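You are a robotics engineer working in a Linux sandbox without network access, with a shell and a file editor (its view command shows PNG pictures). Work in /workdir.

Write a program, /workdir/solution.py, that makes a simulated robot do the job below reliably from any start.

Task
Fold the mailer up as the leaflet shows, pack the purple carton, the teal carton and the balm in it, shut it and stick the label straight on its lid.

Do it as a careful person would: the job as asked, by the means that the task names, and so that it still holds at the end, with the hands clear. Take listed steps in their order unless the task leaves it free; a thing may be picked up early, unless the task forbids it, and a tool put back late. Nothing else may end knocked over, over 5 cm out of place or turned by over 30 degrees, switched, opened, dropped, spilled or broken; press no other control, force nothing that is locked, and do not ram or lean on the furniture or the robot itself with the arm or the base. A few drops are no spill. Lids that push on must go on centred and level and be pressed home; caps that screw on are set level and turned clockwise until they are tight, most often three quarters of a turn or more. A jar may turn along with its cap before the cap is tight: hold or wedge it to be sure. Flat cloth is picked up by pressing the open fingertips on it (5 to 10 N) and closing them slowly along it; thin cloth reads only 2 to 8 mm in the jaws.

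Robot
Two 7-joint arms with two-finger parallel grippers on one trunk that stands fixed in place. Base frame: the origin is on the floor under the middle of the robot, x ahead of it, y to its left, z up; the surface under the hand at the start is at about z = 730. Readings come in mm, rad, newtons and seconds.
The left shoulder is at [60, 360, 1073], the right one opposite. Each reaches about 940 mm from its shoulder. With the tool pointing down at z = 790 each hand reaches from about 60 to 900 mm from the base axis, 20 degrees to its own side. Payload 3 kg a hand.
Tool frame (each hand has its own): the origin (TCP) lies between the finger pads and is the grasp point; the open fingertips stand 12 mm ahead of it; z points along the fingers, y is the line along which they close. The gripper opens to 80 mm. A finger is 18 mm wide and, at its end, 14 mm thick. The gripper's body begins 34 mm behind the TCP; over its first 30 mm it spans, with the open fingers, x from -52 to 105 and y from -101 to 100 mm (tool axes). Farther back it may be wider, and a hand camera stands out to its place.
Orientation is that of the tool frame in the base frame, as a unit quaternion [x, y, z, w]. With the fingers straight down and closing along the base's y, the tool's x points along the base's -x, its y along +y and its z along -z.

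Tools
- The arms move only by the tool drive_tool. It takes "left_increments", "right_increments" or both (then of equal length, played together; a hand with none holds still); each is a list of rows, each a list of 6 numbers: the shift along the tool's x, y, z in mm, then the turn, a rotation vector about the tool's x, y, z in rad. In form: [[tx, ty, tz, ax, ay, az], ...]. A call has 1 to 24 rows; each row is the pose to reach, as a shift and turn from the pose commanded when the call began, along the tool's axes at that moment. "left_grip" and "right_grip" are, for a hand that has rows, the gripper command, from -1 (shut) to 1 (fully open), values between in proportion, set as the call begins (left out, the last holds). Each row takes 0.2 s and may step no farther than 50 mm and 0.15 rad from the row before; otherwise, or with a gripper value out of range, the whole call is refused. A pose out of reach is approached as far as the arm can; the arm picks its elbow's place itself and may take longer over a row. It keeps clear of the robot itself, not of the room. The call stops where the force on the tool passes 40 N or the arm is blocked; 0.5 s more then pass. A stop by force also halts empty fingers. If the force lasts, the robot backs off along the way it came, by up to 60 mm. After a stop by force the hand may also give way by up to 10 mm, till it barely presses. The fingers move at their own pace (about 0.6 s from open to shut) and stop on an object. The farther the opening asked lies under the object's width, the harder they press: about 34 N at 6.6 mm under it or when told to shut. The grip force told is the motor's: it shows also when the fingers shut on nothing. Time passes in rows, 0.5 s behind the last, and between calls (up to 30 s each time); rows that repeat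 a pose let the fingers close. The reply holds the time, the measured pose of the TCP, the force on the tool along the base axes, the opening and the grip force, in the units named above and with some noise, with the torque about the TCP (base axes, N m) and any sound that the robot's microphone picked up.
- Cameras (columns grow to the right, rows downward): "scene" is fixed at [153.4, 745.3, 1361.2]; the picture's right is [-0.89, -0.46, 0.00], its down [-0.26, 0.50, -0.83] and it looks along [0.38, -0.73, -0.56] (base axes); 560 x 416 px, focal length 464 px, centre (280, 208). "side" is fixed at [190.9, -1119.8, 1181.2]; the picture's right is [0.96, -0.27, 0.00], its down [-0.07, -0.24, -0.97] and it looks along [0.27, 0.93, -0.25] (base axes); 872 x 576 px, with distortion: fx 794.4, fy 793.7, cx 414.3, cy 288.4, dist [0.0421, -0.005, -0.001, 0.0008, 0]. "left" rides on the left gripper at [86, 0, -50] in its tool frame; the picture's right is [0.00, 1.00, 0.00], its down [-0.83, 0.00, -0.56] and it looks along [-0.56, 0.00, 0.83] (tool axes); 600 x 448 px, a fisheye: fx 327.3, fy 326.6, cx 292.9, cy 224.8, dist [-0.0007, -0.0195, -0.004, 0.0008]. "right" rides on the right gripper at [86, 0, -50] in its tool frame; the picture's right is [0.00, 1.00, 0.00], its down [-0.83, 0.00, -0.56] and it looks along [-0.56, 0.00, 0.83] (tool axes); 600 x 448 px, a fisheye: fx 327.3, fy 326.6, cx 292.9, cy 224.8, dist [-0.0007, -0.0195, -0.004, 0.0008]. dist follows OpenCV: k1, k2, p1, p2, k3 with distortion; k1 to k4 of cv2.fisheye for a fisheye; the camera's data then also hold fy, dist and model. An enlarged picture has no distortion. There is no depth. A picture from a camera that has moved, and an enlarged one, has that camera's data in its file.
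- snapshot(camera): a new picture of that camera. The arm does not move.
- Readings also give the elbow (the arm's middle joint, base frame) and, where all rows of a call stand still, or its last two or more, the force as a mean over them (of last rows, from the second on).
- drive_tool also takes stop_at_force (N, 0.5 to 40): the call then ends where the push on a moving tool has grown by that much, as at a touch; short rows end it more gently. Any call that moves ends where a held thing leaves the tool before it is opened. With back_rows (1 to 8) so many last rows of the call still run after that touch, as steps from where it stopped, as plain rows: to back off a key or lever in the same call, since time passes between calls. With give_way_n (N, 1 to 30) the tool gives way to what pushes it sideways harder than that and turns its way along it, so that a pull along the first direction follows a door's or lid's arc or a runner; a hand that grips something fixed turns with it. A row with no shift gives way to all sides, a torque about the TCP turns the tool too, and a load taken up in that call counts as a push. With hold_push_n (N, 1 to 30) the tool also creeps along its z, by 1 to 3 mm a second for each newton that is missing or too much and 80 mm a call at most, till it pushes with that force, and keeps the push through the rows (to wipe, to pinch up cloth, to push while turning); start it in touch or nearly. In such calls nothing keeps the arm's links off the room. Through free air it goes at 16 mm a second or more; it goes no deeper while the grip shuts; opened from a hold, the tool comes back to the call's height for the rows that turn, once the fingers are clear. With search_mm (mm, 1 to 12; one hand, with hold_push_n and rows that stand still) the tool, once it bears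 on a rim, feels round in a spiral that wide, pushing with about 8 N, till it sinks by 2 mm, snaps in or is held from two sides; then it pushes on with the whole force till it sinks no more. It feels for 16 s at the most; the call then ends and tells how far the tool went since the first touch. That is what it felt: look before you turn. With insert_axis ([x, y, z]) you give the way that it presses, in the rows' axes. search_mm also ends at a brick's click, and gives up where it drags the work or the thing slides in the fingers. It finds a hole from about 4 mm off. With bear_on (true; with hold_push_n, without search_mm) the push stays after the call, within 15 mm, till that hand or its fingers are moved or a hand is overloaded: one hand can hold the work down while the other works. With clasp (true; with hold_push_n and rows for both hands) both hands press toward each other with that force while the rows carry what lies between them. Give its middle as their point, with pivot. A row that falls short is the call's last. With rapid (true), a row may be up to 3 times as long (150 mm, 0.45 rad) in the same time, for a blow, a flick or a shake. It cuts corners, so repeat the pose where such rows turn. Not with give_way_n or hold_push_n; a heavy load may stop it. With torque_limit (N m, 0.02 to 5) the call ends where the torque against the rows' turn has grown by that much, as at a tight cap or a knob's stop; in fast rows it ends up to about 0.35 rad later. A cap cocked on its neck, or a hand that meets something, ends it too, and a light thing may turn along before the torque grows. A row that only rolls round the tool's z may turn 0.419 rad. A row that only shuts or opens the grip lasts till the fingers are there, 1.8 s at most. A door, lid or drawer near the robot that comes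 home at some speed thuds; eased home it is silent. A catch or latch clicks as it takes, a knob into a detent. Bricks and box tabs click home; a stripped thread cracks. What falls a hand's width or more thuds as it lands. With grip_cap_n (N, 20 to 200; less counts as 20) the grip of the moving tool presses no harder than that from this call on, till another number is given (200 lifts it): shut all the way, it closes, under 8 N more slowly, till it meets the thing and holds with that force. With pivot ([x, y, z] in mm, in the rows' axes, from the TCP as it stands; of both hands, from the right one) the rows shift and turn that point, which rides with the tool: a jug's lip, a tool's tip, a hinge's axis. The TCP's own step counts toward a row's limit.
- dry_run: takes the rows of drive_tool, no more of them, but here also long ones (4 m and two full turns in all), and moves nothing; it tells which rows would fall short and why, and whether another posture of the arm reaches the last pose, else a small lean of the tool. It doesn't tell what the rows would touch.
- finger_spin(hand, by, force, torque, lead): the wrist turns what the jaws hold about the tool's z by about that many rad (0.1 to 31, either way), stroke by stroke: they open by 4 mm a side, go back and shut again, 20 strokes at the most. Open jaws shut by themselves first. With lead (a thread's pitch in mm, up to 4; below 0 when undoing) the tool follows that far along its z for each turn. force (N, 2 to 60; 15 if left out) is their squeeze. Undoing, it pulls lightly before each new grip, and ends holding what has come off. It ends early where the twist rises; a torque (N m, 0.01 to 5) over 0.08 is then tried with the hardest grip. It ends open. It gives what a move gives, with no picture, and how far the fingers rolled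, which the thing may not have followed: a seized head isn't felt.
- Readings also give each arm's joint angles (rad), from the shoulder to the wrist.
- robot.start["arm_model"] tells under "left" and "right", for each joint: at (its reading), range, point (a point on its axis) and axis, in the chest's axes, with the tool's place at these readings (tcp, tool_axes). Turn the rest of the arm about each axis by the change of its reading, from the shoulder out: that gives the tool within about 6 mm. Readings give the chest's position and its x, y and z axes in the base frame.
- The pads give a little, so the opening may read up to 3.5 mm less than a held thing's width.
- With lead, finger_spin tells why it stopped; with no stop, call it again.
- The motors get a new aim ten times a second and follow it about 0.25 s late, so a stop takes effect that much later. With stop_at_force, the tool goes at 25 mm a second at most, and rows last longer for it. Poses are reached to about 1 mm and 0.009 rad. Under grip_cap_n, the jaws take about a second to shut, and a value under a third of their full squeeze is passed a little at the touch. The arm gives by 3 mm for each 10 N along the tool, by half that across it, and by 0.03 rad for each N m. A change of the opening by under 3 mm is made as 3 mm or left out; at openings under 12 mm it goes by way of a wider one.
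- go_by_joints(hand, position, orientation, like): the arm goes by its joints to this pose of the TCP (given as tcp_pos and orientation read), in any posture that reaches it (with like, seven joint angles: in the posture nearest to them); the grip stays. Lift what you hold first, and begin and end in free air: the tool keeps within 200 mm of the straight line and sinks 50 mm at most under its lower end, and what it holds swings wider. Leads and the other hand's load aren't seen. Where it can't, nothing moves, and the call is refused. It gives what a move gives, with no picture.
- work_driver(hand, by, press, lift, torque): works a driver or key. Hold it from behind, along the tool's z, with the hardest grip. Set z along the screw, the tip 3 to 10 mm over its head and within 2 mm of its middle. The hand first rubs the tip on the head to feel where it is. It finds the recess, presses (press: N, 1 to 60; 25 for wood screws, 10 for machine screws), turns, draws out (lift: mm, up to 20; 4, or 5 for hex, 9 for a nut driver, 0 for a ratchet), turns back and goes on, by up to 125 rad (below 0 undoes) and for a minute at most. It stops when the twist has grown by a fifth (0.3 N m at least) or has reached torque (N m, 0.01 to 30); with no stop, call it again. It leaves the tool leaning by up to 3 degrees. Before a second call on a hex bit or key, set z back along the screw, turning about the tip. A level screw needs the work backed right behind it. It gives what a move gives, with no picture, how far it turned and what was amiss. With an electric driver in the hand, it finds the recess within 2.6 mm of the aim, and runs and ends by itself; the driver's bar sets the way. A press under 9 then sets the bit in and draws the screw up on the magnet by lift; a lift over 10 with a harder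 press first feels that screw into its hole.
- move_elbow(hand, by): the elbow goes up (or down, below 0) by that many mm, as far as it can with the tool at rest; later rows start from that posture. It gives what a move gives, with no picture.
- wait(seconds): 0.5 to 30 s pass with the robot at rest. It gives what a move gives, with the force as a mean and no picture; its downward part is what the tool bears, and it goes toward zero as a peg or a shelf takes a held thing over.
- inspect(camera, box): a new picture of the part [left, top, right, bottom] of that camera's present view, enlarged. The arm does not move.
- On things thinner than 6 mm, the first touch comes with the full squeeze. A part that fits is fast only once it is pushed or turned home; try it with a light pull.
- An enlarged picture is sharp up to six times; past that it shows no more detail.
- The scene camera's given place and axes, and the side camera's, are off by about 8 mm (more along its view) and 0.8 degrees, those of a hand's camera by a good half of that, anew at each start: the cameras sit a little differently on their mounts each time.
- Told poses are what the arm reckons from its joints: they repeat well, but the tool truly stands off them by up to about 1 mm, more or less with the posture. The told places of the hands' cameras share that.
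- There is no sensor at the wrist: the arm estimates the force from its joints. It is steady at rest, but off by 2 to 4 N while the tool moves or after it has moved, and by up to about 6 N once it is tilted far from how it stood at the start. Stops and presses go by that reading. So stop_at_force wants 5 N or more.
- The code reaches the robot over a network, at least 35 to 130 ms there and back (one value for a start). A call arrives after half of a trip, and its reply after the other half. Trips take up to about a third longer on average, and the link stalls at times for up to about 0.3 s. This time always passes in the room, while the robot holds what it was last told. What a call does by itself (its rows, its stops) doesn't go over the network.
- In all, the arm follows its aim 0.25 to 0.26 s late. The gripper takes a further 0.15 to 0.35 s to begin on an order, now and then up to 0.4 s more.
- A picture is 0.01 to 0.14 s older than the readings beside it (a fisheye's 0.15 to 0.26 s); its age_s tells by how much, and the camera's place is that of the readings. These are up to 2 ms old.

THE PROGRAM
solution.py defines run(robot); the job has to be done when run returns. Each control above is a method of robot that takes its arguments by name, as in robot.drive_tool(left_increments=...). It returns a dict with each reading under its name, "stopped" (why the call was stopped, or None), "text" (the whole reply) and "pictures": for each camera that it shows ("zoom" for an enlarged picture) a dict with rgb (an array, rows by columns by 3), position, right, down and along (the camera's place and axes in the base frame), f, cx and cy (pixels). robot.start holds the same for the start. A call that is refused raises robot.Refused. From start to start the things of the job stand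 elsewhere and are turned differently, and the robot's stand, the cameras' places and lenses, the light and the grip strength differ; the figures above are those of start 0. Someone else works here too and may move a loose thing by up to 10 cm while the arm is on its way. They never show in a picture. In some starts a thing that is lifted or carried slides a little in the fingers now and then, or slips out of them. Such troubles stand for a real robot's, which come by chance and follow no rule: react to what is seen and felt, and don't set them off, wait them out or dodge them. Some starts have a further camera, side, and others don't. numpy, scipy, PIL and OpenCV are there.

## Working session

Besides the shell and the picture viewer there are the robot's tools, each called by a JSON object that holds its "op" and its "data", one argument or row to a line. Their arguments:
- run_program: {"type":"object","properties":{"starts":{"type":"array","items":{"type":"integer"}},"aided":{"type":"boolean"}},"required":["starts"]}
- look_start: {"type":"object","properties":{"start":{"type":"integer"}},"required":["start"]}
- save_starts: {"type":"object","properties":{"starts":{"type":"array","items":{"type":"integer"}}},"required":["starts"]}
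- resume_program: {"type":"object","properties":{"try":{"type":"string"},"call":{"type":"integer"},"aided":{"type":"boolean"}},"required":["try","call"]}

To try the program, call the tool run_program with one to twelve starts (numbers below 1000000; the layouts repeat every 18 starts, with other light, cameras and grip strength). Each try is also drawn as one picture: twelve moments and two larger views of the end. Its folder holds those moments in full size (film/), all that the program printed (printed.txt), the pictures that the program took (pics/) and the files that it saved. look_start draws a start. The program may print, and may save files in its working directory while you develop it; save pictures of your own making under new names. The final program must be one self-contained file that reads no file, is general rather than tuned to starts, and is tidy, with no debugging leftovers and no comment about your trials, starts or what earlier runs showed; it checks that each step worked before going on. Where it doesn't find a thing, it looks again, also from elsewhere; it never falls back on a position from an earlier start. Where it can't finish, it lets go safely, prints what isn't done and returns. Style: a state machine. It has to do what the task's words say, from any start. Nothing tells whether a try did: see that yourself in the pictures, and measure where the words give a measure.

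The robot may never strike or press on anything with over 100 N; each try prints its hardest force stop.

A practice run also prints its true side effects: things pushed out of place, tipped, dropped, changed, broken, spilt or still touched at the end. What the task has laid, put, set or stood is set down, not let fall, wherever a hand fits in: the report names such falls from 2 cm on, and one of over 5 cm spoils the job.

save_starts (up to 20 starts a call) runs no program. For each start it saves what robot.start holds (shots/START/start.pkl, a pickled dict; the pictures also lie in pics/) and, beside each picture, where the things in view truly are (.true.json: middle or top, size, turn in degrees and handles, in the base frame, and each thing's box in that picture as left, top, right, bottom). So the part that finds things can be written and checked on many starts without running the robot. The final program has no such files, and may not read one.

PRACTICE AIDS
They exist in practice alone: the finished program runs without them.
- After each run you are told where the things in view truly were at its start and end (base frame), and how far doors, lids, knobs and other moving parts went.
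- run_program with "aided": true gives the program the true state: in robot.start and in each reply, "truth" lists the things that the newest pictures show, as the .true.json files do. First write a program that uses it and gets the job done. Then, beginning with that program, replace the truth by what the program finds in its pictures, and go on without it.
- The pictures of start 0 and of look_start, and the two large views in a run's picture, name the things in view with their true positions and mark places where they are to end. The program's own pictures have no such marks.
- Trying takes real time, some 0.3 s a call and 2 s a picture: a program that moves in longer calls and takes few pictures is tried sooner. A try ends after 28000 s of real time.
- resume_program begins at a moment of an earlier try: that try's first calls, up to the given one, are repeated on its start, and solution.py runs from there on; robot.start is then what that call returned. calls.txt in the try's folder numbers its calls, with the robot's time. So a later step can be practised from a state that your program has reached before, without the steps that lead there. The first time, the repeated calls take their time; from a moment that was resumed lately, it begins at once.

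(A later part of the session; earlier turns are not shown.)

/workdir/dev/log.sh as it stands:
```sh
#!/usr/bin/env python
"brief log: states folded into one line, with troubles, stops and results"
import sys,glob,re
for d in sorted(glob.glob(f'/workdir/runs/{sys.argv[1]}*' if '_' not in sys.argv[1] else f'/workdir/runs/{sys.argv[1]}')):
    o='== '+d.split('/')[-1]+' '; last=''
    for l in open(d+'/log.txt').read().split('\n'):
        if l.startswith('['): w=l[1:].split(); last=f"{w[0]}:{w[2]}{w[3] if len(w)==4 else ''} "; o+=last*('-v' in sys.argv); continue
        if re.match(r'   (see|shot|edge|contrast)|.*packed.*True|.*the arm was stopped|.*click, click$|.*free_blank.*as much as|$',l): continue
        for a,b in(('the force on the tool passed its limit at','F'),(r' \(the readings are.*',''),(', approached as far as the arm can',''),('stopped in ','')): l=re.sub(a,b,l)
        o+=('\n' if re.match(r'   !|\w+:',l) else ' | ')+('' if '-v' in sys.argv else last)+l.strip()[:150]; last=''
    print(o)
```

{"op": "run_program", "data": {
  "starts": [232,217,10,237,240,243,244,247],
  "aided": true
}}

```text
start 232: the program ran to its end; ended at 858 s after 497 calls; force stops 0; side effects: none; picture: runs/125_start232/film.png
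truly, at the start (base frame, mm): mailer middle [541.0, 50.0, 731.0], turned -76.0 degrees; purple carton middle [751.0, -235.0, 749.0], turned 143.0 degrees; mailer inside top [545.0, 51.0, 733.0], turned -76.0 degrees; teal carton middle [787.0, -191.0, 749.0], turned 141.0 degrees; balm middle [822.0, -147.0, 747.0], turned 138.0 degrees; label middle [527.0, -254.0, 805.0], turned -77.0 degrees; mailer left back ear middle [600.0, 191.0, 731.0], turned to 0.0 degrees (shut 90.0, open 0.0); mailer left outer wall middle [509.0, 176.0, 731.0], turned to 0.0 degrees (shut 90.0, open 0.0); mailer left wall top middle [500.0, 209.0, 731.0], turned to 0.0 degrees (shut 90.0, open 0.0); mailer left inner wall middle [492.0, 242.0, 731.0], turned to 0.0 degrees (shut 90.0, open 0.0); mailer left lid wing middle [693.0, 203.0, 731.0], turned to 0.0 degrees (shut 90.0, open 0.0); mailer back wall middle [632.0, 73.0, 731.0], turned to -0.0 degrees (shut 90.0, open 0.0); label feeder middle [565.0, -246.0, 767.0], turned -77.0 degrees; mailer left front ear middle [422.0, 145.0, 731.0], turned to -0.0 degrees (shut 90.0, open 0.0); swatch stick middle [674.0, -418.0, 748.0], turned 89.0 degrees; mailer lid middle [720.0, 96.0, 731.0], turned to -0.0 degrees (shut 90.0, open 0.0)
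truly, at the end (base frame, mm): mailer middle [458.0, 124.0, 731.0], turned -90.0 degrees; label middle [459.0, 108.0, 794.0], turned -91.0 degrees; mailer left wall top middle [459.0, 219.0, 795.0], turned to 85.8 degrees (shut 90.0, open 0.0); mailer right wall top middle [457.0, 29.0, 795.0], turned to 87.9 degrees (shut 90.0, open 0.0); mailer left lid wing middle [459.0, 211.0, 769.0], turned to 89.3 degrees (shut 90.0, open 0.0); mailer left outer wall middle [459.0, 222.0, 763.0], turned to 89.6 degrees (shut 90.0, open 0.0); mailer right outer wall middle [457.0, 25.0, 763.0], turned to 89.6 degrees (shut 90.0, open 0.0); mailer right lid wing middle [458.0, 39.0, 769.0], turned to 95.2 degrees (shut 90.0, open 0.0); mailer left inner wall middle [459.0, 215.0, 764.0], turned to 93.6 degrees (shut 90.0, open 0.0); mailer right inner wall middle [457.0, 33.0, 764.0], turned to 91.5 degrees (shut 90.0, open 0.0); mailer lid middle [459.0, 124.0, 792.0], turned to 91.5 degrees (shut 90.0, open 0.0); label feeder middle [565.0, -246.0, 767.0], turned -77.0 degrees; mailer back wall middle [519.0, 123.0, 763.0], turned to 90.7 degrees (shut 90.0, open 0.0); pink towel middle [658.0, 435.0, 753.0], its own corners [[714.0, 523.0, 733.0], [602.0, 449.0, 732.0], [539.0, 389.0, 733.0], [825.0, 444.0, 733.0]], 30% lying open; mailer front wall middle [396.0, 124.0, 763.0], turned to 89.4 degrees (shut 90.0, open 0.0); goods board middle [787.0, -190.0, 733.0], turned 141.0 degrees
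truly, parts that move: mailer left back ear turns from 90 (shut) to 0 (open) degrees: 0 at the start, -7.8 to 140 on the way, 89.6 at the end; mailer left outer wall turns from 90 (shut) to 0 (open) degrees: 0 at the start, -0.1 to 90.4 on the way, 89.6 at the end; mailer left wall top turns from 90 (shut) to 0 (open) degrees: 0 at the start, -0.2 to 98.7 on the way, 85.8 at the end; mailer left inner wall turns from 90 (shut) to 0 (open) degrees: 0 at the start, 0 to 104 on the way, 93.6 at the end; mailer left lid wing turns from 90 (shut) to 0 (open) degrees: 0 at the start, 0 to 171.7 on the way, 89.3 at the end; mailer back wall turns from 90 (shut) to 0 (open) degrees: -0 at the start, -0 to 138.6 on the way, 90.7 at the end; mailer left front ear turns from 90 (shut) to 0 (open) degrees: -0 at the start, -7.1 to 138.3 on the way, 89.5 at the end; mailer lid turns from 90 (shut) to 0 (open) degrees: -0 at the start, -140 to 91.5 on the way, 91.5 at the end

start 217: the program ran to its end; ended at 894 s after 541 calls; force stops 1, the hardest at 40 N; side effects: none; picture: runs/125_start217/film.png
truly, at the start (base frame, mm): mailer middle [431.0, 87.0, 731.0], turned -102.0 degrees; purple carton middle [580.0, -269.0, 749.0], turned 84.0 degrees; mailer inside top [435.0, 87.0, 733.0], turned -102.0 degrees; teal carton middle [636.0, -277.0, 749.0], turned 82.0 degrees; balm middle [691.0, -285.0, 747.0], turned 79.0 degrees; label middle [369.0, -285.0, 805.0], turned -120.0 degrees; label feeder middle [402.0, -304.0, 767.0], turned -120.0 degrees; swatch stick middle [524.0, -468.0, 748.0], turned 89.0 degrees; swatch stick middle [558.0, -468.0, 748.0], turned 90.0 degrees; goods board middle [636.0, -277.0, 733.0], turned 82.0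 degrees; swatch stick middle [592.0, -468.0, 748.0], turned 91.0 degrees; mailer right inner wall middle [391.0, -108.0, 732.0], turned to -0.0 degrees (shut 90.0, open 0.0); swatch stick middle [629.0, -468.0, 748.0], turned 89.0 degrees; stick rest middle [610.0, -470.0, 737.0], turned -90.0 degrees; mailer left lid wing middle [635.0, 158.0, 731.0], turned to 0.0 degrees (shut 90.0, open 0.0); mailer right wall top middle [398.0, -74.0, 732.0], turned to -0.0 degrees (shut 90.0, open 0.0)
truly, at the end (base frame, mm): mailer middle [449.0, 120.0, 731.0], turned -90.0 degrees; label middle [450.0, 103.0, 794.0], turned -90.0 degrees; mailer right wall top middle [449.0, 24.0, 795.0], turned to 85.8 degrees (shut 90.0, open 0.0); mailer left wall top middle [449.0, 215.0, 795.0], turned to 88.1 degrees (shut 90.0, open 0.0); pink towel middle [507.0, 385.0, 753.0], its own corners [[564.0, 473.0, 733.0], [452.0, 399.0, 732.0], [385.0, 333.0, 733.0], [675.0, 394.0, 733.0]], 31% lying open; mailer right outer wall middle [449.0, 21.0, 763.0], turned to 89.6 degrees (shut 90.0, open 0.0); mailer right lid wing middle [450.0, 34.0, 769.0], turned to 94.5 degrees (shut 90.0, open 0.0); mailer left lid wing middle [450.0, 206.0, 769.0], turned to 90.1 degrees (shut 90.0, open 0.0); mailer left outer wall middle [449.0, 218.0, 763.0], turned to 89.6 degrees (shut 90.0, open 0.0); mailer right inner wall middle [449.0, 28.0, 764.0], turned to 93.6 degrees (shut 90.0, open 0.0); mailer left inner wall middle [449.0, 211.0, 764.0], turned to 91.2 degrees (shut 90.0, open 0.0); mailer lid middle [450.0, 120.0, 792.0], turned to 91.5 degrees (shut 90.0, open 0.0); mailer back wall middle [510.0, 120.0, 763.0], turned to 90.7 degrees (shut 90.0, open 0.0); mailer front wall middle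 [387.0, 119.0, 763.0], turned to 89.4 degrees (shut 90.0, open 0.0); label feeder middle [402.0, -305.0, 767.0], turned -120.0 degrees; goods board middle [636.0, -277.0, 733.0], turned 82.0 degrees
truly, parts that move: mailer right inner wall turns from 90 (shut) to 0 (open) degrees: -0 at the start, -0 to 107.9 on the way, 93.6 at the end; mailer left lid wing turns from 90 (shut) to 0 (open) degrees: 0 at the start, 0 to 172 on the way, 90.1 at the end; mailer right wall top turns from 90 (shut) to 0 (open) degrees: -0 at the start, -0.2 to 98.5 on the way, 85.8 at the end; mailer right outer wall turns from 90 (shut) to 0 (open) degrees: 0 at the start, -1.6 to 90.4 on the way, 89.6 at the end; mailer left front ear turns from 90 (shut) to 0 (open) degrees: -0 at the start, -12.2 to 138.5 on the way, 89.5 at the end; mailer left wall top turns from 90 (shut) to 0 (open) degrees: 0.2 at the start, -0.2 to 98.7 on the way, 88.1 at the end; mailer left inner wall turns from 90 (shut) to 0 (open) degrees: 0.2 at the start, 0.1 to 103.1 on the way, 91.2 at the end; mailer left outer wall turns from 90 (shut) to 0 (open) degrees: 0.2 at the start, -0.1 to 90.4 on the way, 89.6 at the end

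start 10: the program ran to its end; ended at 906 s after 534 calls; force stops 1, the hardest at 40 N; side effects: none; picture: runs/125_start10/film.png
truly, at the start (base frame, mm): mailer middle [491.0, 289.0, 732.0], turned -101.0 degrees; purple carton middle [719.0, -14.0, 749.0], turned -94.0 degrees; mailer inside top [495.0, 289.0, 733.0], turned -101.0 degrees; teal carton middle [662.0, -8.0, 749.0], turned -96.0 degrees; balm middle [606.0, -2.0, 747.0], turned -99.0 degrees; label middle [366.0, -79.0, 805.0], turned -95.0 degrees; mailer front wall middle [400.0, 307.0, 732.0], turned to 0.0 degrees (shut 90.0, open 0.0); mailer left front ear middle [425.0, 427.0, 732.0], turned to -0.0 degrees (shut 90.0, open 0.0); mailer left outer wall middle [516.0, 417.0, 732.0], turned to -0.0 degrees (shut 90.0, open 0.0); mailer back wall middle [583.0, 272.0, 732.0], turned to -0.0 degrees (shut 90.0, open 0.0); mailer left wall top middle [523.0, 451.0, 732.0], turned to 0.7 degrees (shut 90.0, open 0.0); mailer right front ear middle [378.0, 187.0, 732.0], turned to -0.0 degrees (shut 90.0, open 0.0); mailer right outer wall middle [466.0, 162.0, 732.0], turned to 0.1 degrees (shut 90.0, open 0.0); mailer left back ear middle [605.0, 392.0, 732.0], turned to -0.0 degrees (shut 90.0, open 0.0); mailer left inner wall middle [530.0, 485.0, 732.0], turned to 0.6 degrees (shut 90.0, open 0.0); mailer right wall top middle [460.0, 128.0, 732.0], turned to -0.0 degrees (shut 90.0, open 0.0)
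truly, at the end (base frame, mm): label middle [453.0, 167.0, 794.0], turned -90.0 degrees; mailer right wall top middle [452.0, 88.0, 795.0], turned to 80.9 degrees (shut 90.0, open 0.0); mailer left wall top middle [452.0, 279.0, 795.0], turned to 81.3 degrees (shut 90.0, open 0.0); label feeder middle [404.0, -82.0, 767.0], turned -95.0 degrees; mailer right outer wall middle [452.0, 85.0, 763.0], turned to 89.6 degrees (shut 90.0, open 0.0); mailer left lid wing middle [453.0, 270.0, 769.0], turned to 89.9 degrees (shut 90.0, open 0.0); mailer right lid wing middle [453.0, 98.0, 769.0], turned to 94.7 degrees (shut 90.0, open 0.0); mailer left outer wall middle [452.0, 282.0, 763.0], turned to 89.6 degrees (shut 90.0, open 0.0); mailer right inner wall middle [452.0, 92.0, 765.0], turned to 98.4 degrees (shut 90.0, open 0.0); mailer left inner wall middle [452.0, 275.0, 765.0], turned to 98.0 degrees (shut 90.0, open 0.0); mailer lid middle [453.0, 183.0, 792.0], turned to 91.5 degrees (shut 90.0, open 0.0); mailer back wall middle [514.0, 183.0, 763.0], turned to 90.7 degrees (shut 90.0, open 0.0); goods board middle [662.0, -8.0, 733.0], turned -96.0 degrees; pink towel middle [558.0, 583.0, 752.0], its own corners [[614.0, 673.0, 733.0], [502.0, 599.0, 732.0], [431.0, 527.0, 733.0], [725.0, 594.0, 733.0]], 31% lying open; mailer front wall middle [391.0, 183.0, 763.0], turned to 89.4 degrees (shut 90.0, open 0.0); swatch stick middle [574.0, -268.0, 748.0], turned 89.0 degrees
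truly, parts that move: mailer front wall turns from 90 (shut) to 0 (open) degrees: 0 at the start, 0 to 145.5 on the way, 89.4 at the end; mailer left front ear turns from 90 (shut) to 0 (open) degrees: -0 at the start, -10.2 to 139.6 on the way, 89.5 at the end; mailer left outer wall turns from 90 (shut) to 0 (open) degrees: -0 at the start, -0.1 to 90.4 on the way, 89.6 at the end; mailer back wall turns from 90 (shut) to 0 (open) degrees: -0 at the start, -0 to 139.1 on the way, 90.7 at the end; mailer left wall top turns from 90 (shut) to 0 (open) degrees: 0.7 at the start, -0.2 to 98.8 on the way, 81.3 at the end; mailer right front ear turns from 90 (shut) to 0 (open) degrees: -0 at the start, -25.1 to 137.6 on the way, 89.5 at the end; mailer right outer wall turns from 90 (shut) to 0 (open) degrees: 0.1 at the start, -3.2 to 90.4 on the way, 89.6 at the end; mailer left back ear turns from 90 (shut) to 0 (open) degrees: -0 at the start, -8.8 to 139.9 on the way, 89.6 at the end

start 237: the program ran to its end; ended at 1060 s after 700 calls; force stops 0; side effects: swap label is still touched; picture: runs/125_start237/film.png
truly, at the start (base frame, mm): mailer middle [537.0, 90.0, 732.0], turned -95.0 degrees; purple carton middle [654.0, -221.0, 749.0], turned 93.0 degrees; mailer inside top [541.0, 89.0, 733.0], turned -95.0 degrees; teal carton middle [711.0, -220.0, 749.0], turned 91.0 degrees; balm middle [767.0, -219.0, 747.0], turned 88.0 degrees; label middle [420.0, -307.0, 805.0], turned -84.0 degrees; label feeder middle [457.0, -303.0, 767.0], turned -84.0 degrees; mailer left back ear middle [640.0, 203.0, 732.0], turned to -0.0 degrees (shut 90.0, open 0.0); mailer left lid wing middle [732.0, 182.0, 731.0], turned to 0.0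 degrees (shut 90.0, open 0.0); mailer left outer wall middle [550.0, 219.0, 732.0], turned to 0.3 degrees (shut 90.0, open 0.0); mailer left wall top middle [553.0, 254.0, 732.0], turned to 0.8 degrees (shut 90.0, open 0.0); mailer left inner wall middle [556.0, 288.0, 733.0], turned to 0.7 degrees (shut 90.0, open 0.0); mailer right inner wall middle [518.0, -109.0, 732.0], turned to 0.0 degrees (shut 90.0, open 0.0); swatch stick middle [624.0, -468.0, 748.0], turned 89.0 degrees; mailer back wall middle [630.0, 81.0, 732.0], turned to -0.0 degrees (shut 90.0, open 0.0); pink towel middle [616.0, 383.0, 753.0], its own corners [[664.0, 473.0, 733.0], [552.0, 399.0, 733.0], [580.0, 251.0, 748.0], [775.0, 394.0, 733.0]], 30% lying open
truly, at the end (base frame, mm): mailer middle [455.0, 122.0, 731.0], turned -90.0 degrees; label middle [435.0, 111.0, 900.0], turned -89.0 degrees; mailer lid middle [456.0, 122.0, 792.0], turned to 91.2 degrees (shut 90.0, open 0.0); mailer front wall middle [393.0, 122.0, 763.0], turned to 89.3 degrees (shut 90.0, open 0.0); mailer right wall top middle [455.0, 26.0, 795.0], turned to 80.7 degrees (shut 90.0, open 0.0); mailer left wall top middle [456.0, 217.0, 795.0], turned to 82.0 degrees (shut 90.0, open 0.0); mailer right lid wing middle [455.0, 37.0, 769.0], turned to 95.6 degrees (shut 90.0, open 0.0); mailer left lid wing middle [456.0, 209.0, 769.0], turned to 89.7 degrees (shut 90.0, open 0.0); mailer right inner wall middle [455.0, 30.0, 765.0], turned to 98.5 degrees (shut 90.0, open 0.0); mailer left inner wall middle [456.0, 213.0, 764.0], turned to 97.3 degrees (shut 90.0, open 0.0); mailer right outer wall middle [455.0, 23.0, 763.0], turned to 89.6 degrees (shut 90.0, open 0.0); mailer back wall middle [516.0, 121.0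, 763.0], turned to 91.0 degrees (shut 90.0, open 0.0); mailer left outer wall middle [456.0, 220.0, 763.0], turned to 89.6 degrees (shut 90.0, open 0.0); goods board middle [711.0, -220.0, 733.0], turned 91.0 degrees; label feeder middle [457.0, -303.0, 767.0], turned -84.0 degrees; pink towel middle [623.0, 407.0, 755.0], its own corners [[664.0, 473.0, 733.0], [548.0, 415.0, 732.0], [629.0, 392.0, 799.0], [775.0, 392.0, 733.0]], 24% lying open
truly, parts that move: mailer left back ear turns from 90 (shut) to 0 (open) degrees: -0 at the start, -9.3 to 140 on the way, 89.6 at the end; mailer left lid wing turns from 90 (shut) to 0 (open) degrees: 0 at the start, 0 to 170.8 on the way, 89.7 at the end; mailer left outer wall turns from 90 (shut) to 0 (open) degrees: 0.3 at the start, -0.6 to 90.4 on the way, 89.6 at the end; mailer left wall top turns from 90 (shut) to 0 (open) degrees: 0.8 at the start, -0.2 to 98.4 on the way, 82 at the end; mailer left inner wall turns from 90 (shut) to 0 (open) degrees: 0.7 at the start, 0 to 104.4 on the way, 97.3 at the end; mailer right inner wall turns from 90 (shut) to 0 (open) degrees: 0 at the start, 0 to 111 on the way, 98.5 at the end; mailer back wall turns from 90 (shut) to 0 (open) degrees: -0 at the start, -0 to 139.3 on the way, 91 at the end; mailer right front ear turns from 90 (shut) to 0 (open) degrees: -0 at the start, -18.4 to 137.2 on the way, 89.5 at the end

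start 240: the program ran to its end; ended at 826 s after 514 calls; force stops 0; side effects: none; picture: runs/125_start240/film.png
truly, at the start (base frame, mm): mailer middle [425.0, 130.0, 731.0], turned -95.0 degrees; purple carton middle [619.0, -205.0, 749.0], turned -165.0 degrees; mailer inside top [429.0, 130.0, 733.0], turned -95.0 degrees; teal carton middle [607.0, -150.0, 749.0], turned -168.0 degrees; balm middle [594.0, -95.0, 747.0], turned -171.0 degrees; label middle [328.0, -184.0, 805.0], turned -98.0 degrees; swatch stick middle [524.0, -368.0, 748.0], turned 89.0 degrees; swatch stick middle [558.0, -368.0, 748.0], turned 90.0 degrees; swatch stick middle [591.0, -368.0, 748.0], turned 91.0 degrees; swatch stick middle [629.0, -368.0, 748.0], turned 89.0 degrees; stick rest middle [610.0, -370.0, 737.0], turned -90.0 degrees; swatch stick middle [663.0, -368.0, 748.0], turned 90.0 degrees; swatch stick middle [696.0, -368.0, 748.0], turned 91.0 degrees; label feeder middle [365.0, -189.0, 767.0], turned -98.0 degrees; goods board middle [607.0, -150.0, 733.0], turned -168.0 degrees; mailer left lid wing middle [619.0, 225.0, 731.0], turned to 0.0 degrees (shut 90.0, open 0.0)
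truly, at the end (base frame, mm): label middle [441.0, 92.0, 794.0], turned -90.0 degrees; mailer right wall top middle [440.0, 15.0, 795.0], turned to 80.7 degrees (shut 90.0, open 0.0); mailer left wall top middle [440.0, 205.0, 795.0], turned to 81.7 degrees (shut 90.0, open 0.0); mailer left lid wing middle [441.0, 197.0, 769.0], turned to 90.0 degrees (shut 90.0, open 0.0); mailer right outer wall middle [440.0, 11.0, 763.0], turned to 89.6 degrees (shut 90.0, open 0.0); mailer left outer wall middle [440.0, 208.0, 763.0], turned to 89.6 degrees (shut 90.0, open 0.0); mailer right lid wing middle [441.0, 25.0, 769.0], turned to 95.2 degrees (shut 90.0, open 0.0); mailer right inner wall middle [440.0, 18.0, 765.0], turned to 98.6 degrees (shut 90.0, open 0.0); mailer left inner wall middle [440.0, 201.0, 764.0], turned to 97.5 degrees (shut 90.0, open 0.0); label feeder middle [365.0, -189.0, 767.0], turned -98.0 degrees; mailer lid middle [441.0, 110.0, 792.0], turned to 91.5 degrees (shut 90.0, open 0.0); goods board middle [607.0, -149.0, 733.0], turned -168.0 degrees; pink towel middle [508.0, 485.0, 753.0], its own corners [[564.0, 573.0, 733.0], [452.0, 499.0, 732.0], [389.0, 439.0, 733.0], [675.0, 494.0, 733.0]], 30% lying open; mailer back wall middle [501.0, 110.0, 763.0], turned to 90.7 degrees (shut 90.0, open 0.0); mailer tuck flap middle [381.0, 110.0, 762.0], turned to 88.1 degrees (shut 90.0, open 0.0); mailer front wall middle [378.0, 110.0, 763.0], turned to 89.4 degrees (shut 90.0, open 0.0)
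truly, parts that move: mailer left lid wing turns from 90 (shut) to 0 (open) degrees: 0 at the start, 0 to 171.7 on the way, 90 at the end; mailer right inner wall turns from 90 (shut) to 0 (open) degrees: 0 at the start, 0 to 108.9 on the way, 98.6 at the end; mailer left outer wall turns from 90 (shut) to 0 (open) degrees: 0 at the start, 0 to 90.4 on the way, 89.6 at the end; mailer left wall top turns from 90 (shut) to 0 (open) degrees: 0 at the start, -0.2 to 98.4 on the way, 81.7 at the end; mailer left front ear turns from 90 (shut) to 0 (open) degrees: -0 at the start, -11.9 to 138.2 on the way, 89.5 at the end; mailer right wall top turns from 90 (shut) to 0 (open) degrees: 0 at the start, -0.2 to 98.5 on the way, 80.7 at the end; mailer left inner wall turns from 90 (shut) to 0 (open) degrees: 0 at the start, 0 to 102.9 on the way, 97.5 at the end; mailer right outer wall turns from 90 (shut) to 0 (open) degrees: 0 at the start, -1.1 to 90.4 on the way, 89.6 at the end

start 243: the program ran to its end; ended at 929 s after 583 calls; force stops 0; side effects: none; picture: runs/125_start243/film.png
truly, at the start (base frame, mm): mailer middle [472.0, 239.0, 732.0], turned -53.0 degrees; purple carton middle [651.0, -127.0, 749.0], turned -143.0 degrees; mailer inside top [475.0, 241.0, 733.0], turned -53.0 degrees; teal carton middle [619.0, -80.0, 749.0], turned -145.0 degrees; balm middle [587.0, -34.0, 747.0], turned -148.0 degrees; label middle [354.0, -116.0, 805.0], turned -94.0 degrees; mailer back wall middle [546.0, 294.0, 732.0], turned to 0.0 degrees (shut 90.0, open 0.0); mailer left back ear middle [472.0, 391.0, 732.0], turned to -0.0 degrees (shut 90.0, open 0.0); mailer lid middle [619.0, 349.0, 732.0], turned to -0.1 degrees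 (shut 90.0, open 0.0); swatch stick middle [629.0, -318.0, 748.0], turned 89.0 degrees; swatch stick middle [663.0, -318.0, 748.0], turned 90.0 degrees; mailer left lid wing middle [554.0, 438.0, 732.0], turned to -0.0 degrees (shut 90.0, open 0.0); swatch stick middle [592.0, -318.0, 748.0], turned 91.0 degrees; mailer left outer wall middle [394.0, 343.0, 732.0], turned to -0.0 degrees (shut 90.0, open 0.0); swatch stick middle [697.0, -318.0, 748.0], turned 91.0 degrees; swatch stick middle [558.0, -318.0, 748.0], turned 90.0 degrees
truly, at the end (base frame, mm): mailer middle [454.0, 142.0, 731.0], turned -90.0 degrees; label middle [455.0, 125.0, 794.0], turned -89.0 degrees; mailer left wall top middle [453.0, 237.0, 795.0], turned to 89.3 degrees (shut 90.0, open 0.0); mailer right wall top middle [455.0, 47.0, 795.0], turned to 85.3 degrees (shut 90.0, open 0.0); label feeder middle [392.0, -118.0, 767.0], turned -94.0 degrees; mailer left lid wing middle [454.0, 229.0, 769.0], turned to 89.3 degrees (shut 90.0, open 0.0); mailer left outer wall middle [453.0, 241.0, 763.0], turned to 89.6 degrees (shut 90.0, open 0.0); mailer right outer wall middle [455.0, 44.0, 763.0], turned to 89.6 degrees (shut 90.0, open 0.0); mailer right lid wing middle [455.0, 58.0, 769.0], turned to 95.7 degrees (shut 90.0, open 0.0); mailer right inner wall middle [454.0, 51.0, 764.0], turned to 94.0 degrees (shut 90.0, open 0.0); mailer left inner wall middle [453.0, 234.0, 764.0], turned to 90.1 degrees (shut 90.0, open 0.0); mailer right front ear middle [420.0, 47.0, 762.0], turned to 89.5 degrees (shut 90.0, open 0.0); mailer lid middle [455.0, 142.0, 792.0], turned to 91.5 degrees (shut 90.0, open 0.0); goods board middle [619.0, -80.0, 733.0], turned -145.0 degrees; mailer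 back wall middle [515.0, 143.0, 763.0], turned to 90.7 degrees (shut 90.0, open 0.0); pink towel middle [507.0, 534.0, 752.0], its own corners [[564.0, 623.0, 733.0], [452.0, 549.0, 732.0], [382.0, 478.0, 733.0], [675.0, 544.0, 733.0]], 31% lying open
truly, parts that move: mailer back wall turns from 90 (shut) to 0 (open) degrees: 0 at the start, 0 to 139.4 on the way, 90.7 at the end; mailer left back ear turns from 90 (shut) to 0 (open) degrees: -0 at the start, -9.4 to 140.3 on the way, 89.5 at the end; mailer lid turns from 90 (shut) to 0 (open) degrees: -0.1 at the start, -140 to 91.5 on the way, 91.5 at the end; mailer left lid wing turns from 90 (shut) to 0 (open) degrees: -0 at the start, -0 to 169.3 on the way, 89.3 at the end; mailer left outer wall turns from 90 (shut) to 0 (open) degrees: -0 at the start, -1.2 to 90.4 on the way, 89.6 at the end; mailer left front ear turns from 90 (shut) to 0 (open) degrees: -0 at the start, -11.6 to 138.2 on the way, 89.5 at the end; mailer front wall turns from 90 (shut) to 0 (open) degrees: -0 at the start, -0 to 146.3 on the way, 89.4 at the end; mailer left wall top turns from 90 (shut) to 0 (open) degrees: 0 at the start, -0.2 to 98.7 on the way, 89.3 at the end

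start 244: the program ran to its end; ended at 863 s after 516 calls; force stops 0; side effects: none; picture: runs/125_start244/film.png
truly, at the start (base frame, mm): mailer middle [491.0, 289.0, 732.0], turned -101.0 degrees; purple carton middle [719.0, -14.0, 749.0], turned -94.0 degrees; mailer inside top [495.0, 289.0, 733.0], turned -101.0 degrees; teal carton middle [662.0, -8.0, 749.0], turned -96.0 degrees; balm middle [606.0, -2.0, 747.0], turned -99.0 degrees; label middle [366.0, -79.0, 805.0], turned -95.0 degrees; swatch stick middle [608.0, -268.0, 748.0], turned 90.0 degrees; swatch stick middle [574.0, -268.0, 748.0], turned 89.0 degrees; swatch stick middle [641.0, -268.0, 748.0], turned 91.0 degrees; swatch stick middle [679.0, -268.0, 748.0], turned 89.0 degrees; swatch stick middle [713.0, -268.0, 748.0], turned 90.0 degrees; stick rest middle [660.0, -270.0, 737.0], turned -90.0 degrees; swatch stick middle [746.0, -268.0, 748.0], turned 91.0 degrees; goods board middle [662.0, -8.0, 733.0], turned -96.0 degrees; mailer left back ear middle [605.0, 392.0, 732.0], turned to -0.0 degrees (shut 90.0, open 0.0); label feeder middle [404.0, -82.0, 767.0], turned -95.0 degrees
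truly, at the end (base frame, mm): mailer middle [457.0, 182.0, 731.0], turned -90.0 degrees; label middle [457.0, 164.0, 794.0], turned -90.0 degrees; mailer left wall top middle [457.0, 278.0, 795.0], turned to 82.2 degrees (shut 90.0, open 0.0); mailer right wall top middle [457.0, 87.0, 795.0], turned to 81.2 degrees (shut 90.0, open 0.0); label feeder middle [404.0, -82.0, 767.0], turned -95.0 degrees; mailer left lid wing middle [458.0, 269.0, 769.0], turned to 89.8 degrees (shut 90.0, open 0.0); mailer left outer wall middle [457.0, 281.0, 763.0], turned to 89.6 degrees (shut 90.0, open 0.0); mailer left inner wall middle [457.0, 274.0, 764.0], turned to 97.1 degrees (shut 90.0, open 0.0); mailer right outer wall middle [457.0, 84.0, 763.0], turned to 89.6 degrees (shut 90.0, open 0.0); mailer right lid wing middle [458.0, 98.0, 769.0], turned to 95.4 degrees (shut 90.0, open 0.0); mailer right inner wall middle [457.0, 91.0, 765.0], turned to 98.0 degrees (shut 90.0, open 0.0); mailer lid middle [458.0, 182.0, 792.0], turned to 91.5 degrees (shut 90.0, open 0.0); mailer back wall middle [518.0, 182.0, 763.0], turned to 90.7 degrees (shut 90.0, open 0.0); goods board middle [662.0, -8.0, 733.0], turned -96.0 degrees; mailer tuck flap middle [398.0, 182.0, 762.0], turned to 88.1 degrees (shut 90.0, open 0.0); mailer front wall middle [395.0, 182.0, 763.0], turned to 89.4 degrees (shut 90.0, open 0.0)
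truly, parts that move: mailer left back ear turns from 90 (shut) to 0 (open) degrees: -0 at the start, -10.5 to 139.7 on the way, 89.6 at the end; mailer front wall turns from 90 (shut) to 0 (open) degrees: 0 at the start, 0 to 145.5 on the way, 89.4 at the end; mailer right front ear turns from 90 (shut) to 0 (open) degrees: -0 at the start, -25.2 to 137.5 on the way, 89.5 at the end; mailer right outer wall turns from 90 (shut) to 0 (open) degrees: 0.1 at the start, -1.3 to 90.4 on the way, 89.6 at the end; mailer left front ear turns from 90 (shut) to 0 (open) degrees: -0 at the start, -10.3 to 138.6 on the way, 89.5 at the end; mailer right wall top turns from 90 (shut) to 0 (open) degrees: -0 at the start, -0.2 to 98.5 on the way, 81.2 at the end; mailer back wall turns from 90 (shut) to 0 (open) degrees: -0 at the start, -0 to 139.9 on the way, 90.7 at the end; mailer left outer wall turns from 90 (shut) to 0 (open) degrees: -0 at the start, -0 to 90.4 on the way, 89.6 at the end

start 247: the program ran to its end; ended at 1037 s after 668 calls; force stops 0; side effects: none; picture: runs/125_start247/film.png
truly, at the start (base frame, mm): mailer middle [452.0, 232.0, 732.0], turned -106.0 degrees; purple carton middle [698.0, -30.0, 749.0], turned -73.0 degrees; mailer inside top [455.0, 231.0, 733.0], turned -106.0 degrees; teal carton middle [643.0, -45.0, 749.0], turned -75.0 degrees; balm middle [589.0, -60.0, 747.0], turned -78.0 degrees; label middle [372.0, -163.0, 805.0], turned -82.0 degrees; swatch stick middle [642.0, -318.0, 748.0], turned 91.0 degrees; swatch stick middle [608.0, -318.0, 748.0], turned 90.0 degrees; swatch stick middle [679.0, -318.0, 748.0], turned 89.0 degrees; swatch stick middle [574.0, -318.0, 748.0], turned 89.0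 degrees; swatch stick middle [713.0, -318.0, 748.0], turned 90.0 degrees; stick rest middle [660.0, -320.0, 737.0], turned -90.0 degrees; swatch stick middle [747.0, -318.0, 748.0], turned 91.0 degrees; mailer left lid wing middle [660.0, 287.0, 732.0], turned to -0.0 degrees (shut 90.0, open 0.0); goods board middle [643.0, -45.0, 733.0], turned -75.0 degrees; mailer left back ear middle [574.0, 324.0, 732.0], turned to -0.0 degrees (shut 90.0, open 0.0)
truly, at the end (base frame, mm): mailer middle [453.0, 154.0, 731.0], turned -90.0 degrees; label middle [454.0, 138.0, 794.0], turned -91.0 degrees; mailer left wall top middle [454.0, 249.0, 795.0], turned to 81.5 degrees (shut 90.0, open 0.0); mailer right wall top middle [452.0, 59.0, 795.0], turned to 85.0 degrees (shut 90.0, open 0.0); mailer left lid wing middle [455.0, 241.0, 769.0], turned to 89.5 degrees (shut 90.0, open 0.0); mailer left outer wall middle [454.0, 252.0, 763.0], turned to 89.6 degrees (shut 90.0, open 0.0); mailer right outer wall middle [452.0, 55.0, 763.0], turned to 89.6 degrees (shut 90.0, open 0.0); mailer right lid wing middle [453.0, 69.0, 769.0], turned to 95.7 degrees (shut 90.0, open 0.0); mailer left inner wall middle [454.0, 245.0, 764.0], turned to 97.8 degrees (shut 90.0, open 0.0); mailer right inner wall middle [453.0, 62.0, 764.0], turned to 94.3 degrees (shut 90.0, open 0.0); label feeder middle [410.0, -158.0, 767.0], turned -82.0 degrees; mailer lid middle [454.0, 154.0, 792.0], turned to 91.5 degrees (shut 90.0, open 0.0); goods board middle [644.0, -48.0, 733.0], turned -73.0 degrees; mailer back wall middle [514.0, 153.0, 763.0], turned to 90.7 degrees (shut 90.0, open 0.0); pink towel middle [564.0, 541.0, 754.0], its own corners [[646.0, 640.0, 739.0], [473.0, 541.0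, 733.0], [511.0, 477.0, 745.0], [653.0, 514.0, 743.0]], 25% lying open; mailer front wall middle [391.0, 154.0, 763.0], turned to 89.4 degrees (shut 90.0, open 0.0)
truly, parts that move: mailer left lid wing turns from 90 (shut) to 0 (open) degrees: -0 at the start, -0 to 172 on the way, 89.5 at the end; mailer left back ear turns from 90 (shut) to 0 (open) degrees: -0 at the start, -10.1 to 139.9 on the way, 89.6 at the end; mailer front wall turns from 90 (shut) to 0 (open) degrees: -0 at the start, -0 to 146.8 on the way, 89.4 at the end; mailer left front ear turns from 90 (shut) to 0 (open) degrees: -0 at the start, -12.2 to 138.1 on the way, 89.5 at the end; mailer left outer wall turns from 90 (shut) to 0 (open) degrees: 1 at the start, -0 to 90.4 on the way, 89.6 at the end; mailer right inner wall turns from 90 (shut) to 0 (open) degrees: -0 at the start, -0 to 111.1 on the way, 94.3 at the end; mailer left wall top turns from 90 (shut) to 0 (open) degrees: 1.3 at the start, -0.2 to 98.4 on the way, 81.5 at the end; mailer right front ear turns from 90 (shut) to 0 (open) degrees: 0.1 at the start, -27.9 to 137.5 on the way, 89.5 at the end
```

```bash
cd /workdir && python dev/log.sh 125 | sed 's/ | [0-9a-z:_]* *cloth [^|]*//g' | cut -c1-260
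```

```text
== 125_start10 | 33:unhook_cloth0 cloth 36 0 [556.3 575.4] [558.0, 583.0, 752.0]
270:roll_side-1 ! 278 roll_side 527 row 7 (right hand): F 40 N | 512:press_label stuck True [0.5 -16.5] 0.0 | 528:check stuck True [1.0 -16.0] 0.0 | label [1.1 -17.5 64.0] turn 0.11238109119489081 2 [792.0, 796.0] | towel [] [[558.0, 583.0, 752.0]] | END [534 
== 125_start217 | 32:unhook_cloth0 cloth 35 0 [507.2 382.8] [507.0, 385.0, 753.0]
268:roll_side-1 ! 276 roll_side 527 row 7 (right hand): F 40 N | 518:press_label stuck True [0.5 -16.5] 1.0 | 534:check stuck True [0.5 -16.5] 1.0 | label [2.6 -17.0 64.0] turn -0.15003757425068898 2 [792.0, 796.0] | towel [] [[507.0, 385.0, 753.0]] | END [541
== 125_start232  | 474:press_label stuck True [1.5 -16.0] 0.0 | 490:check stuck True [1.5 -16.0] 0.0 | label [2.4 -16.1 64.0] turn -0.47721102788807457 2 [792.0, 796.0] | towel [] [[658.0, 435.0, 753.0]] | END [497 857s/1391]
== 125_start237 | 32:unhook_cloth0 cloth 35 9 [618.1 379.9] [614.0, 381.0, 752.0]| 77:replace_cloth cloth 80 0 [630.2 400.8] [623.0, 407.0, 755.0]
564:lay_label ! 577 lay_label 809 left hand out of reach: row 2 (row 2: joint 6 at its end (1 is at the shoulder); short by 26.0 mm and 0.0 rad)
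lay_label: a pose is out of reach
588:lay_label ! 602 lay_label 809 left hand out of reach: row 2 (row 2: joint 6 at its end (1 is at the shoulder); short by 26.0 mm and 0.0 rad)
lay_label: a pose is out of reach
611:lay_label ! 624 lay_label 809 left hand out of reach: row 2 (row 2: joint 6 at its end (1 is at the shoulder); short by 26.0 mm and 0.0 rad)
lay_label: a pose is out of reach
633:lay_label ! 646 lay_label 809 left hand out of reach: row 2 (row 2: joint 6 at its end (1 is at the shoulder); short by 26.0 mm and 0.0 rad)
lay_label: a pose is out of reach
657:lay_label ! 670 lay_label 809 left hand out of reach: row 2 (row 2: joint 6 at its end (1 is at the shoulder); short by 26.0 mm and 0.0 rad)
lay_label: a pose is out of reach
681:lay_label ! 694 lay_label 809 left hand out of reach: row 2 (row 2: joint 6 at its end (1 is at the shoulder); short by 26.0 mm and 0.0 rad)
lay_label: a pose is out of reach | Not done: lay label, and the steps after it. | towel [[616.0, 383.0, 753.0]] [[623.0, 407.0, 755.0]] | END [700 1060s/1973]
== 125_start240  | 492:press_label stuck True [0.0 -17.5] 0.0 | 508:check stuck True [-0.5 -17.5] 0.0 | label [0.5 -17.9 64.0] turn -0.19084544819673965 2 [792.0, 796.0] | towel [] [[508.0, 485.0, 753.0]] | END [514 826s/1334]
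== 125_start243 | 32:unhook_cloth0 cloth 35 0 [506.7 527.5] [507.0, 534.0, 752.0]| 559:press_label stuck True [1.0 -17.0] 1.0 | 575:check stuck True [1.0 -17.0] 1.0 | label [2.3 -16.3 64.0] turn 0.7114152045614333 2 [792.0, 796.0] | towel [] [[507.0, 534.0, 75
== 125_start244 | 32:unhook_cloth0 cloth 35 0 [560.3 579.3] [558.0, 583.0, 752.0]| 494:press_label stuck True [-0.0 -17.0] 0.0 | 510:check stuck True [0.5 -17.5] 0.0 | label [0.5 -18.1 64.0] turn -0.009323525124784737 2 [792.0, 796.0] | towel [] [[558.0, 583.0
== 125_start247 | 32:unhook_cloth0 cloth 35 8 [550.0 522.8] [551.0, 525.0, 750.0]| 126:unhook_cloth2 cloth 129 12 [536.1 520.3] [530.0, 503.0, 747.0]
! 135 unhook_cloth 238 row 7 (left hand): the force on the tool changed by as much as was asked; the commanded pose now lies on the row's line, as far| 176:replace_cloth cloth 179 0 [561.8 545.2] [564.0, 541.0, 754.0] | 646:press_label stuck True [1.0 -16.5] 0
```

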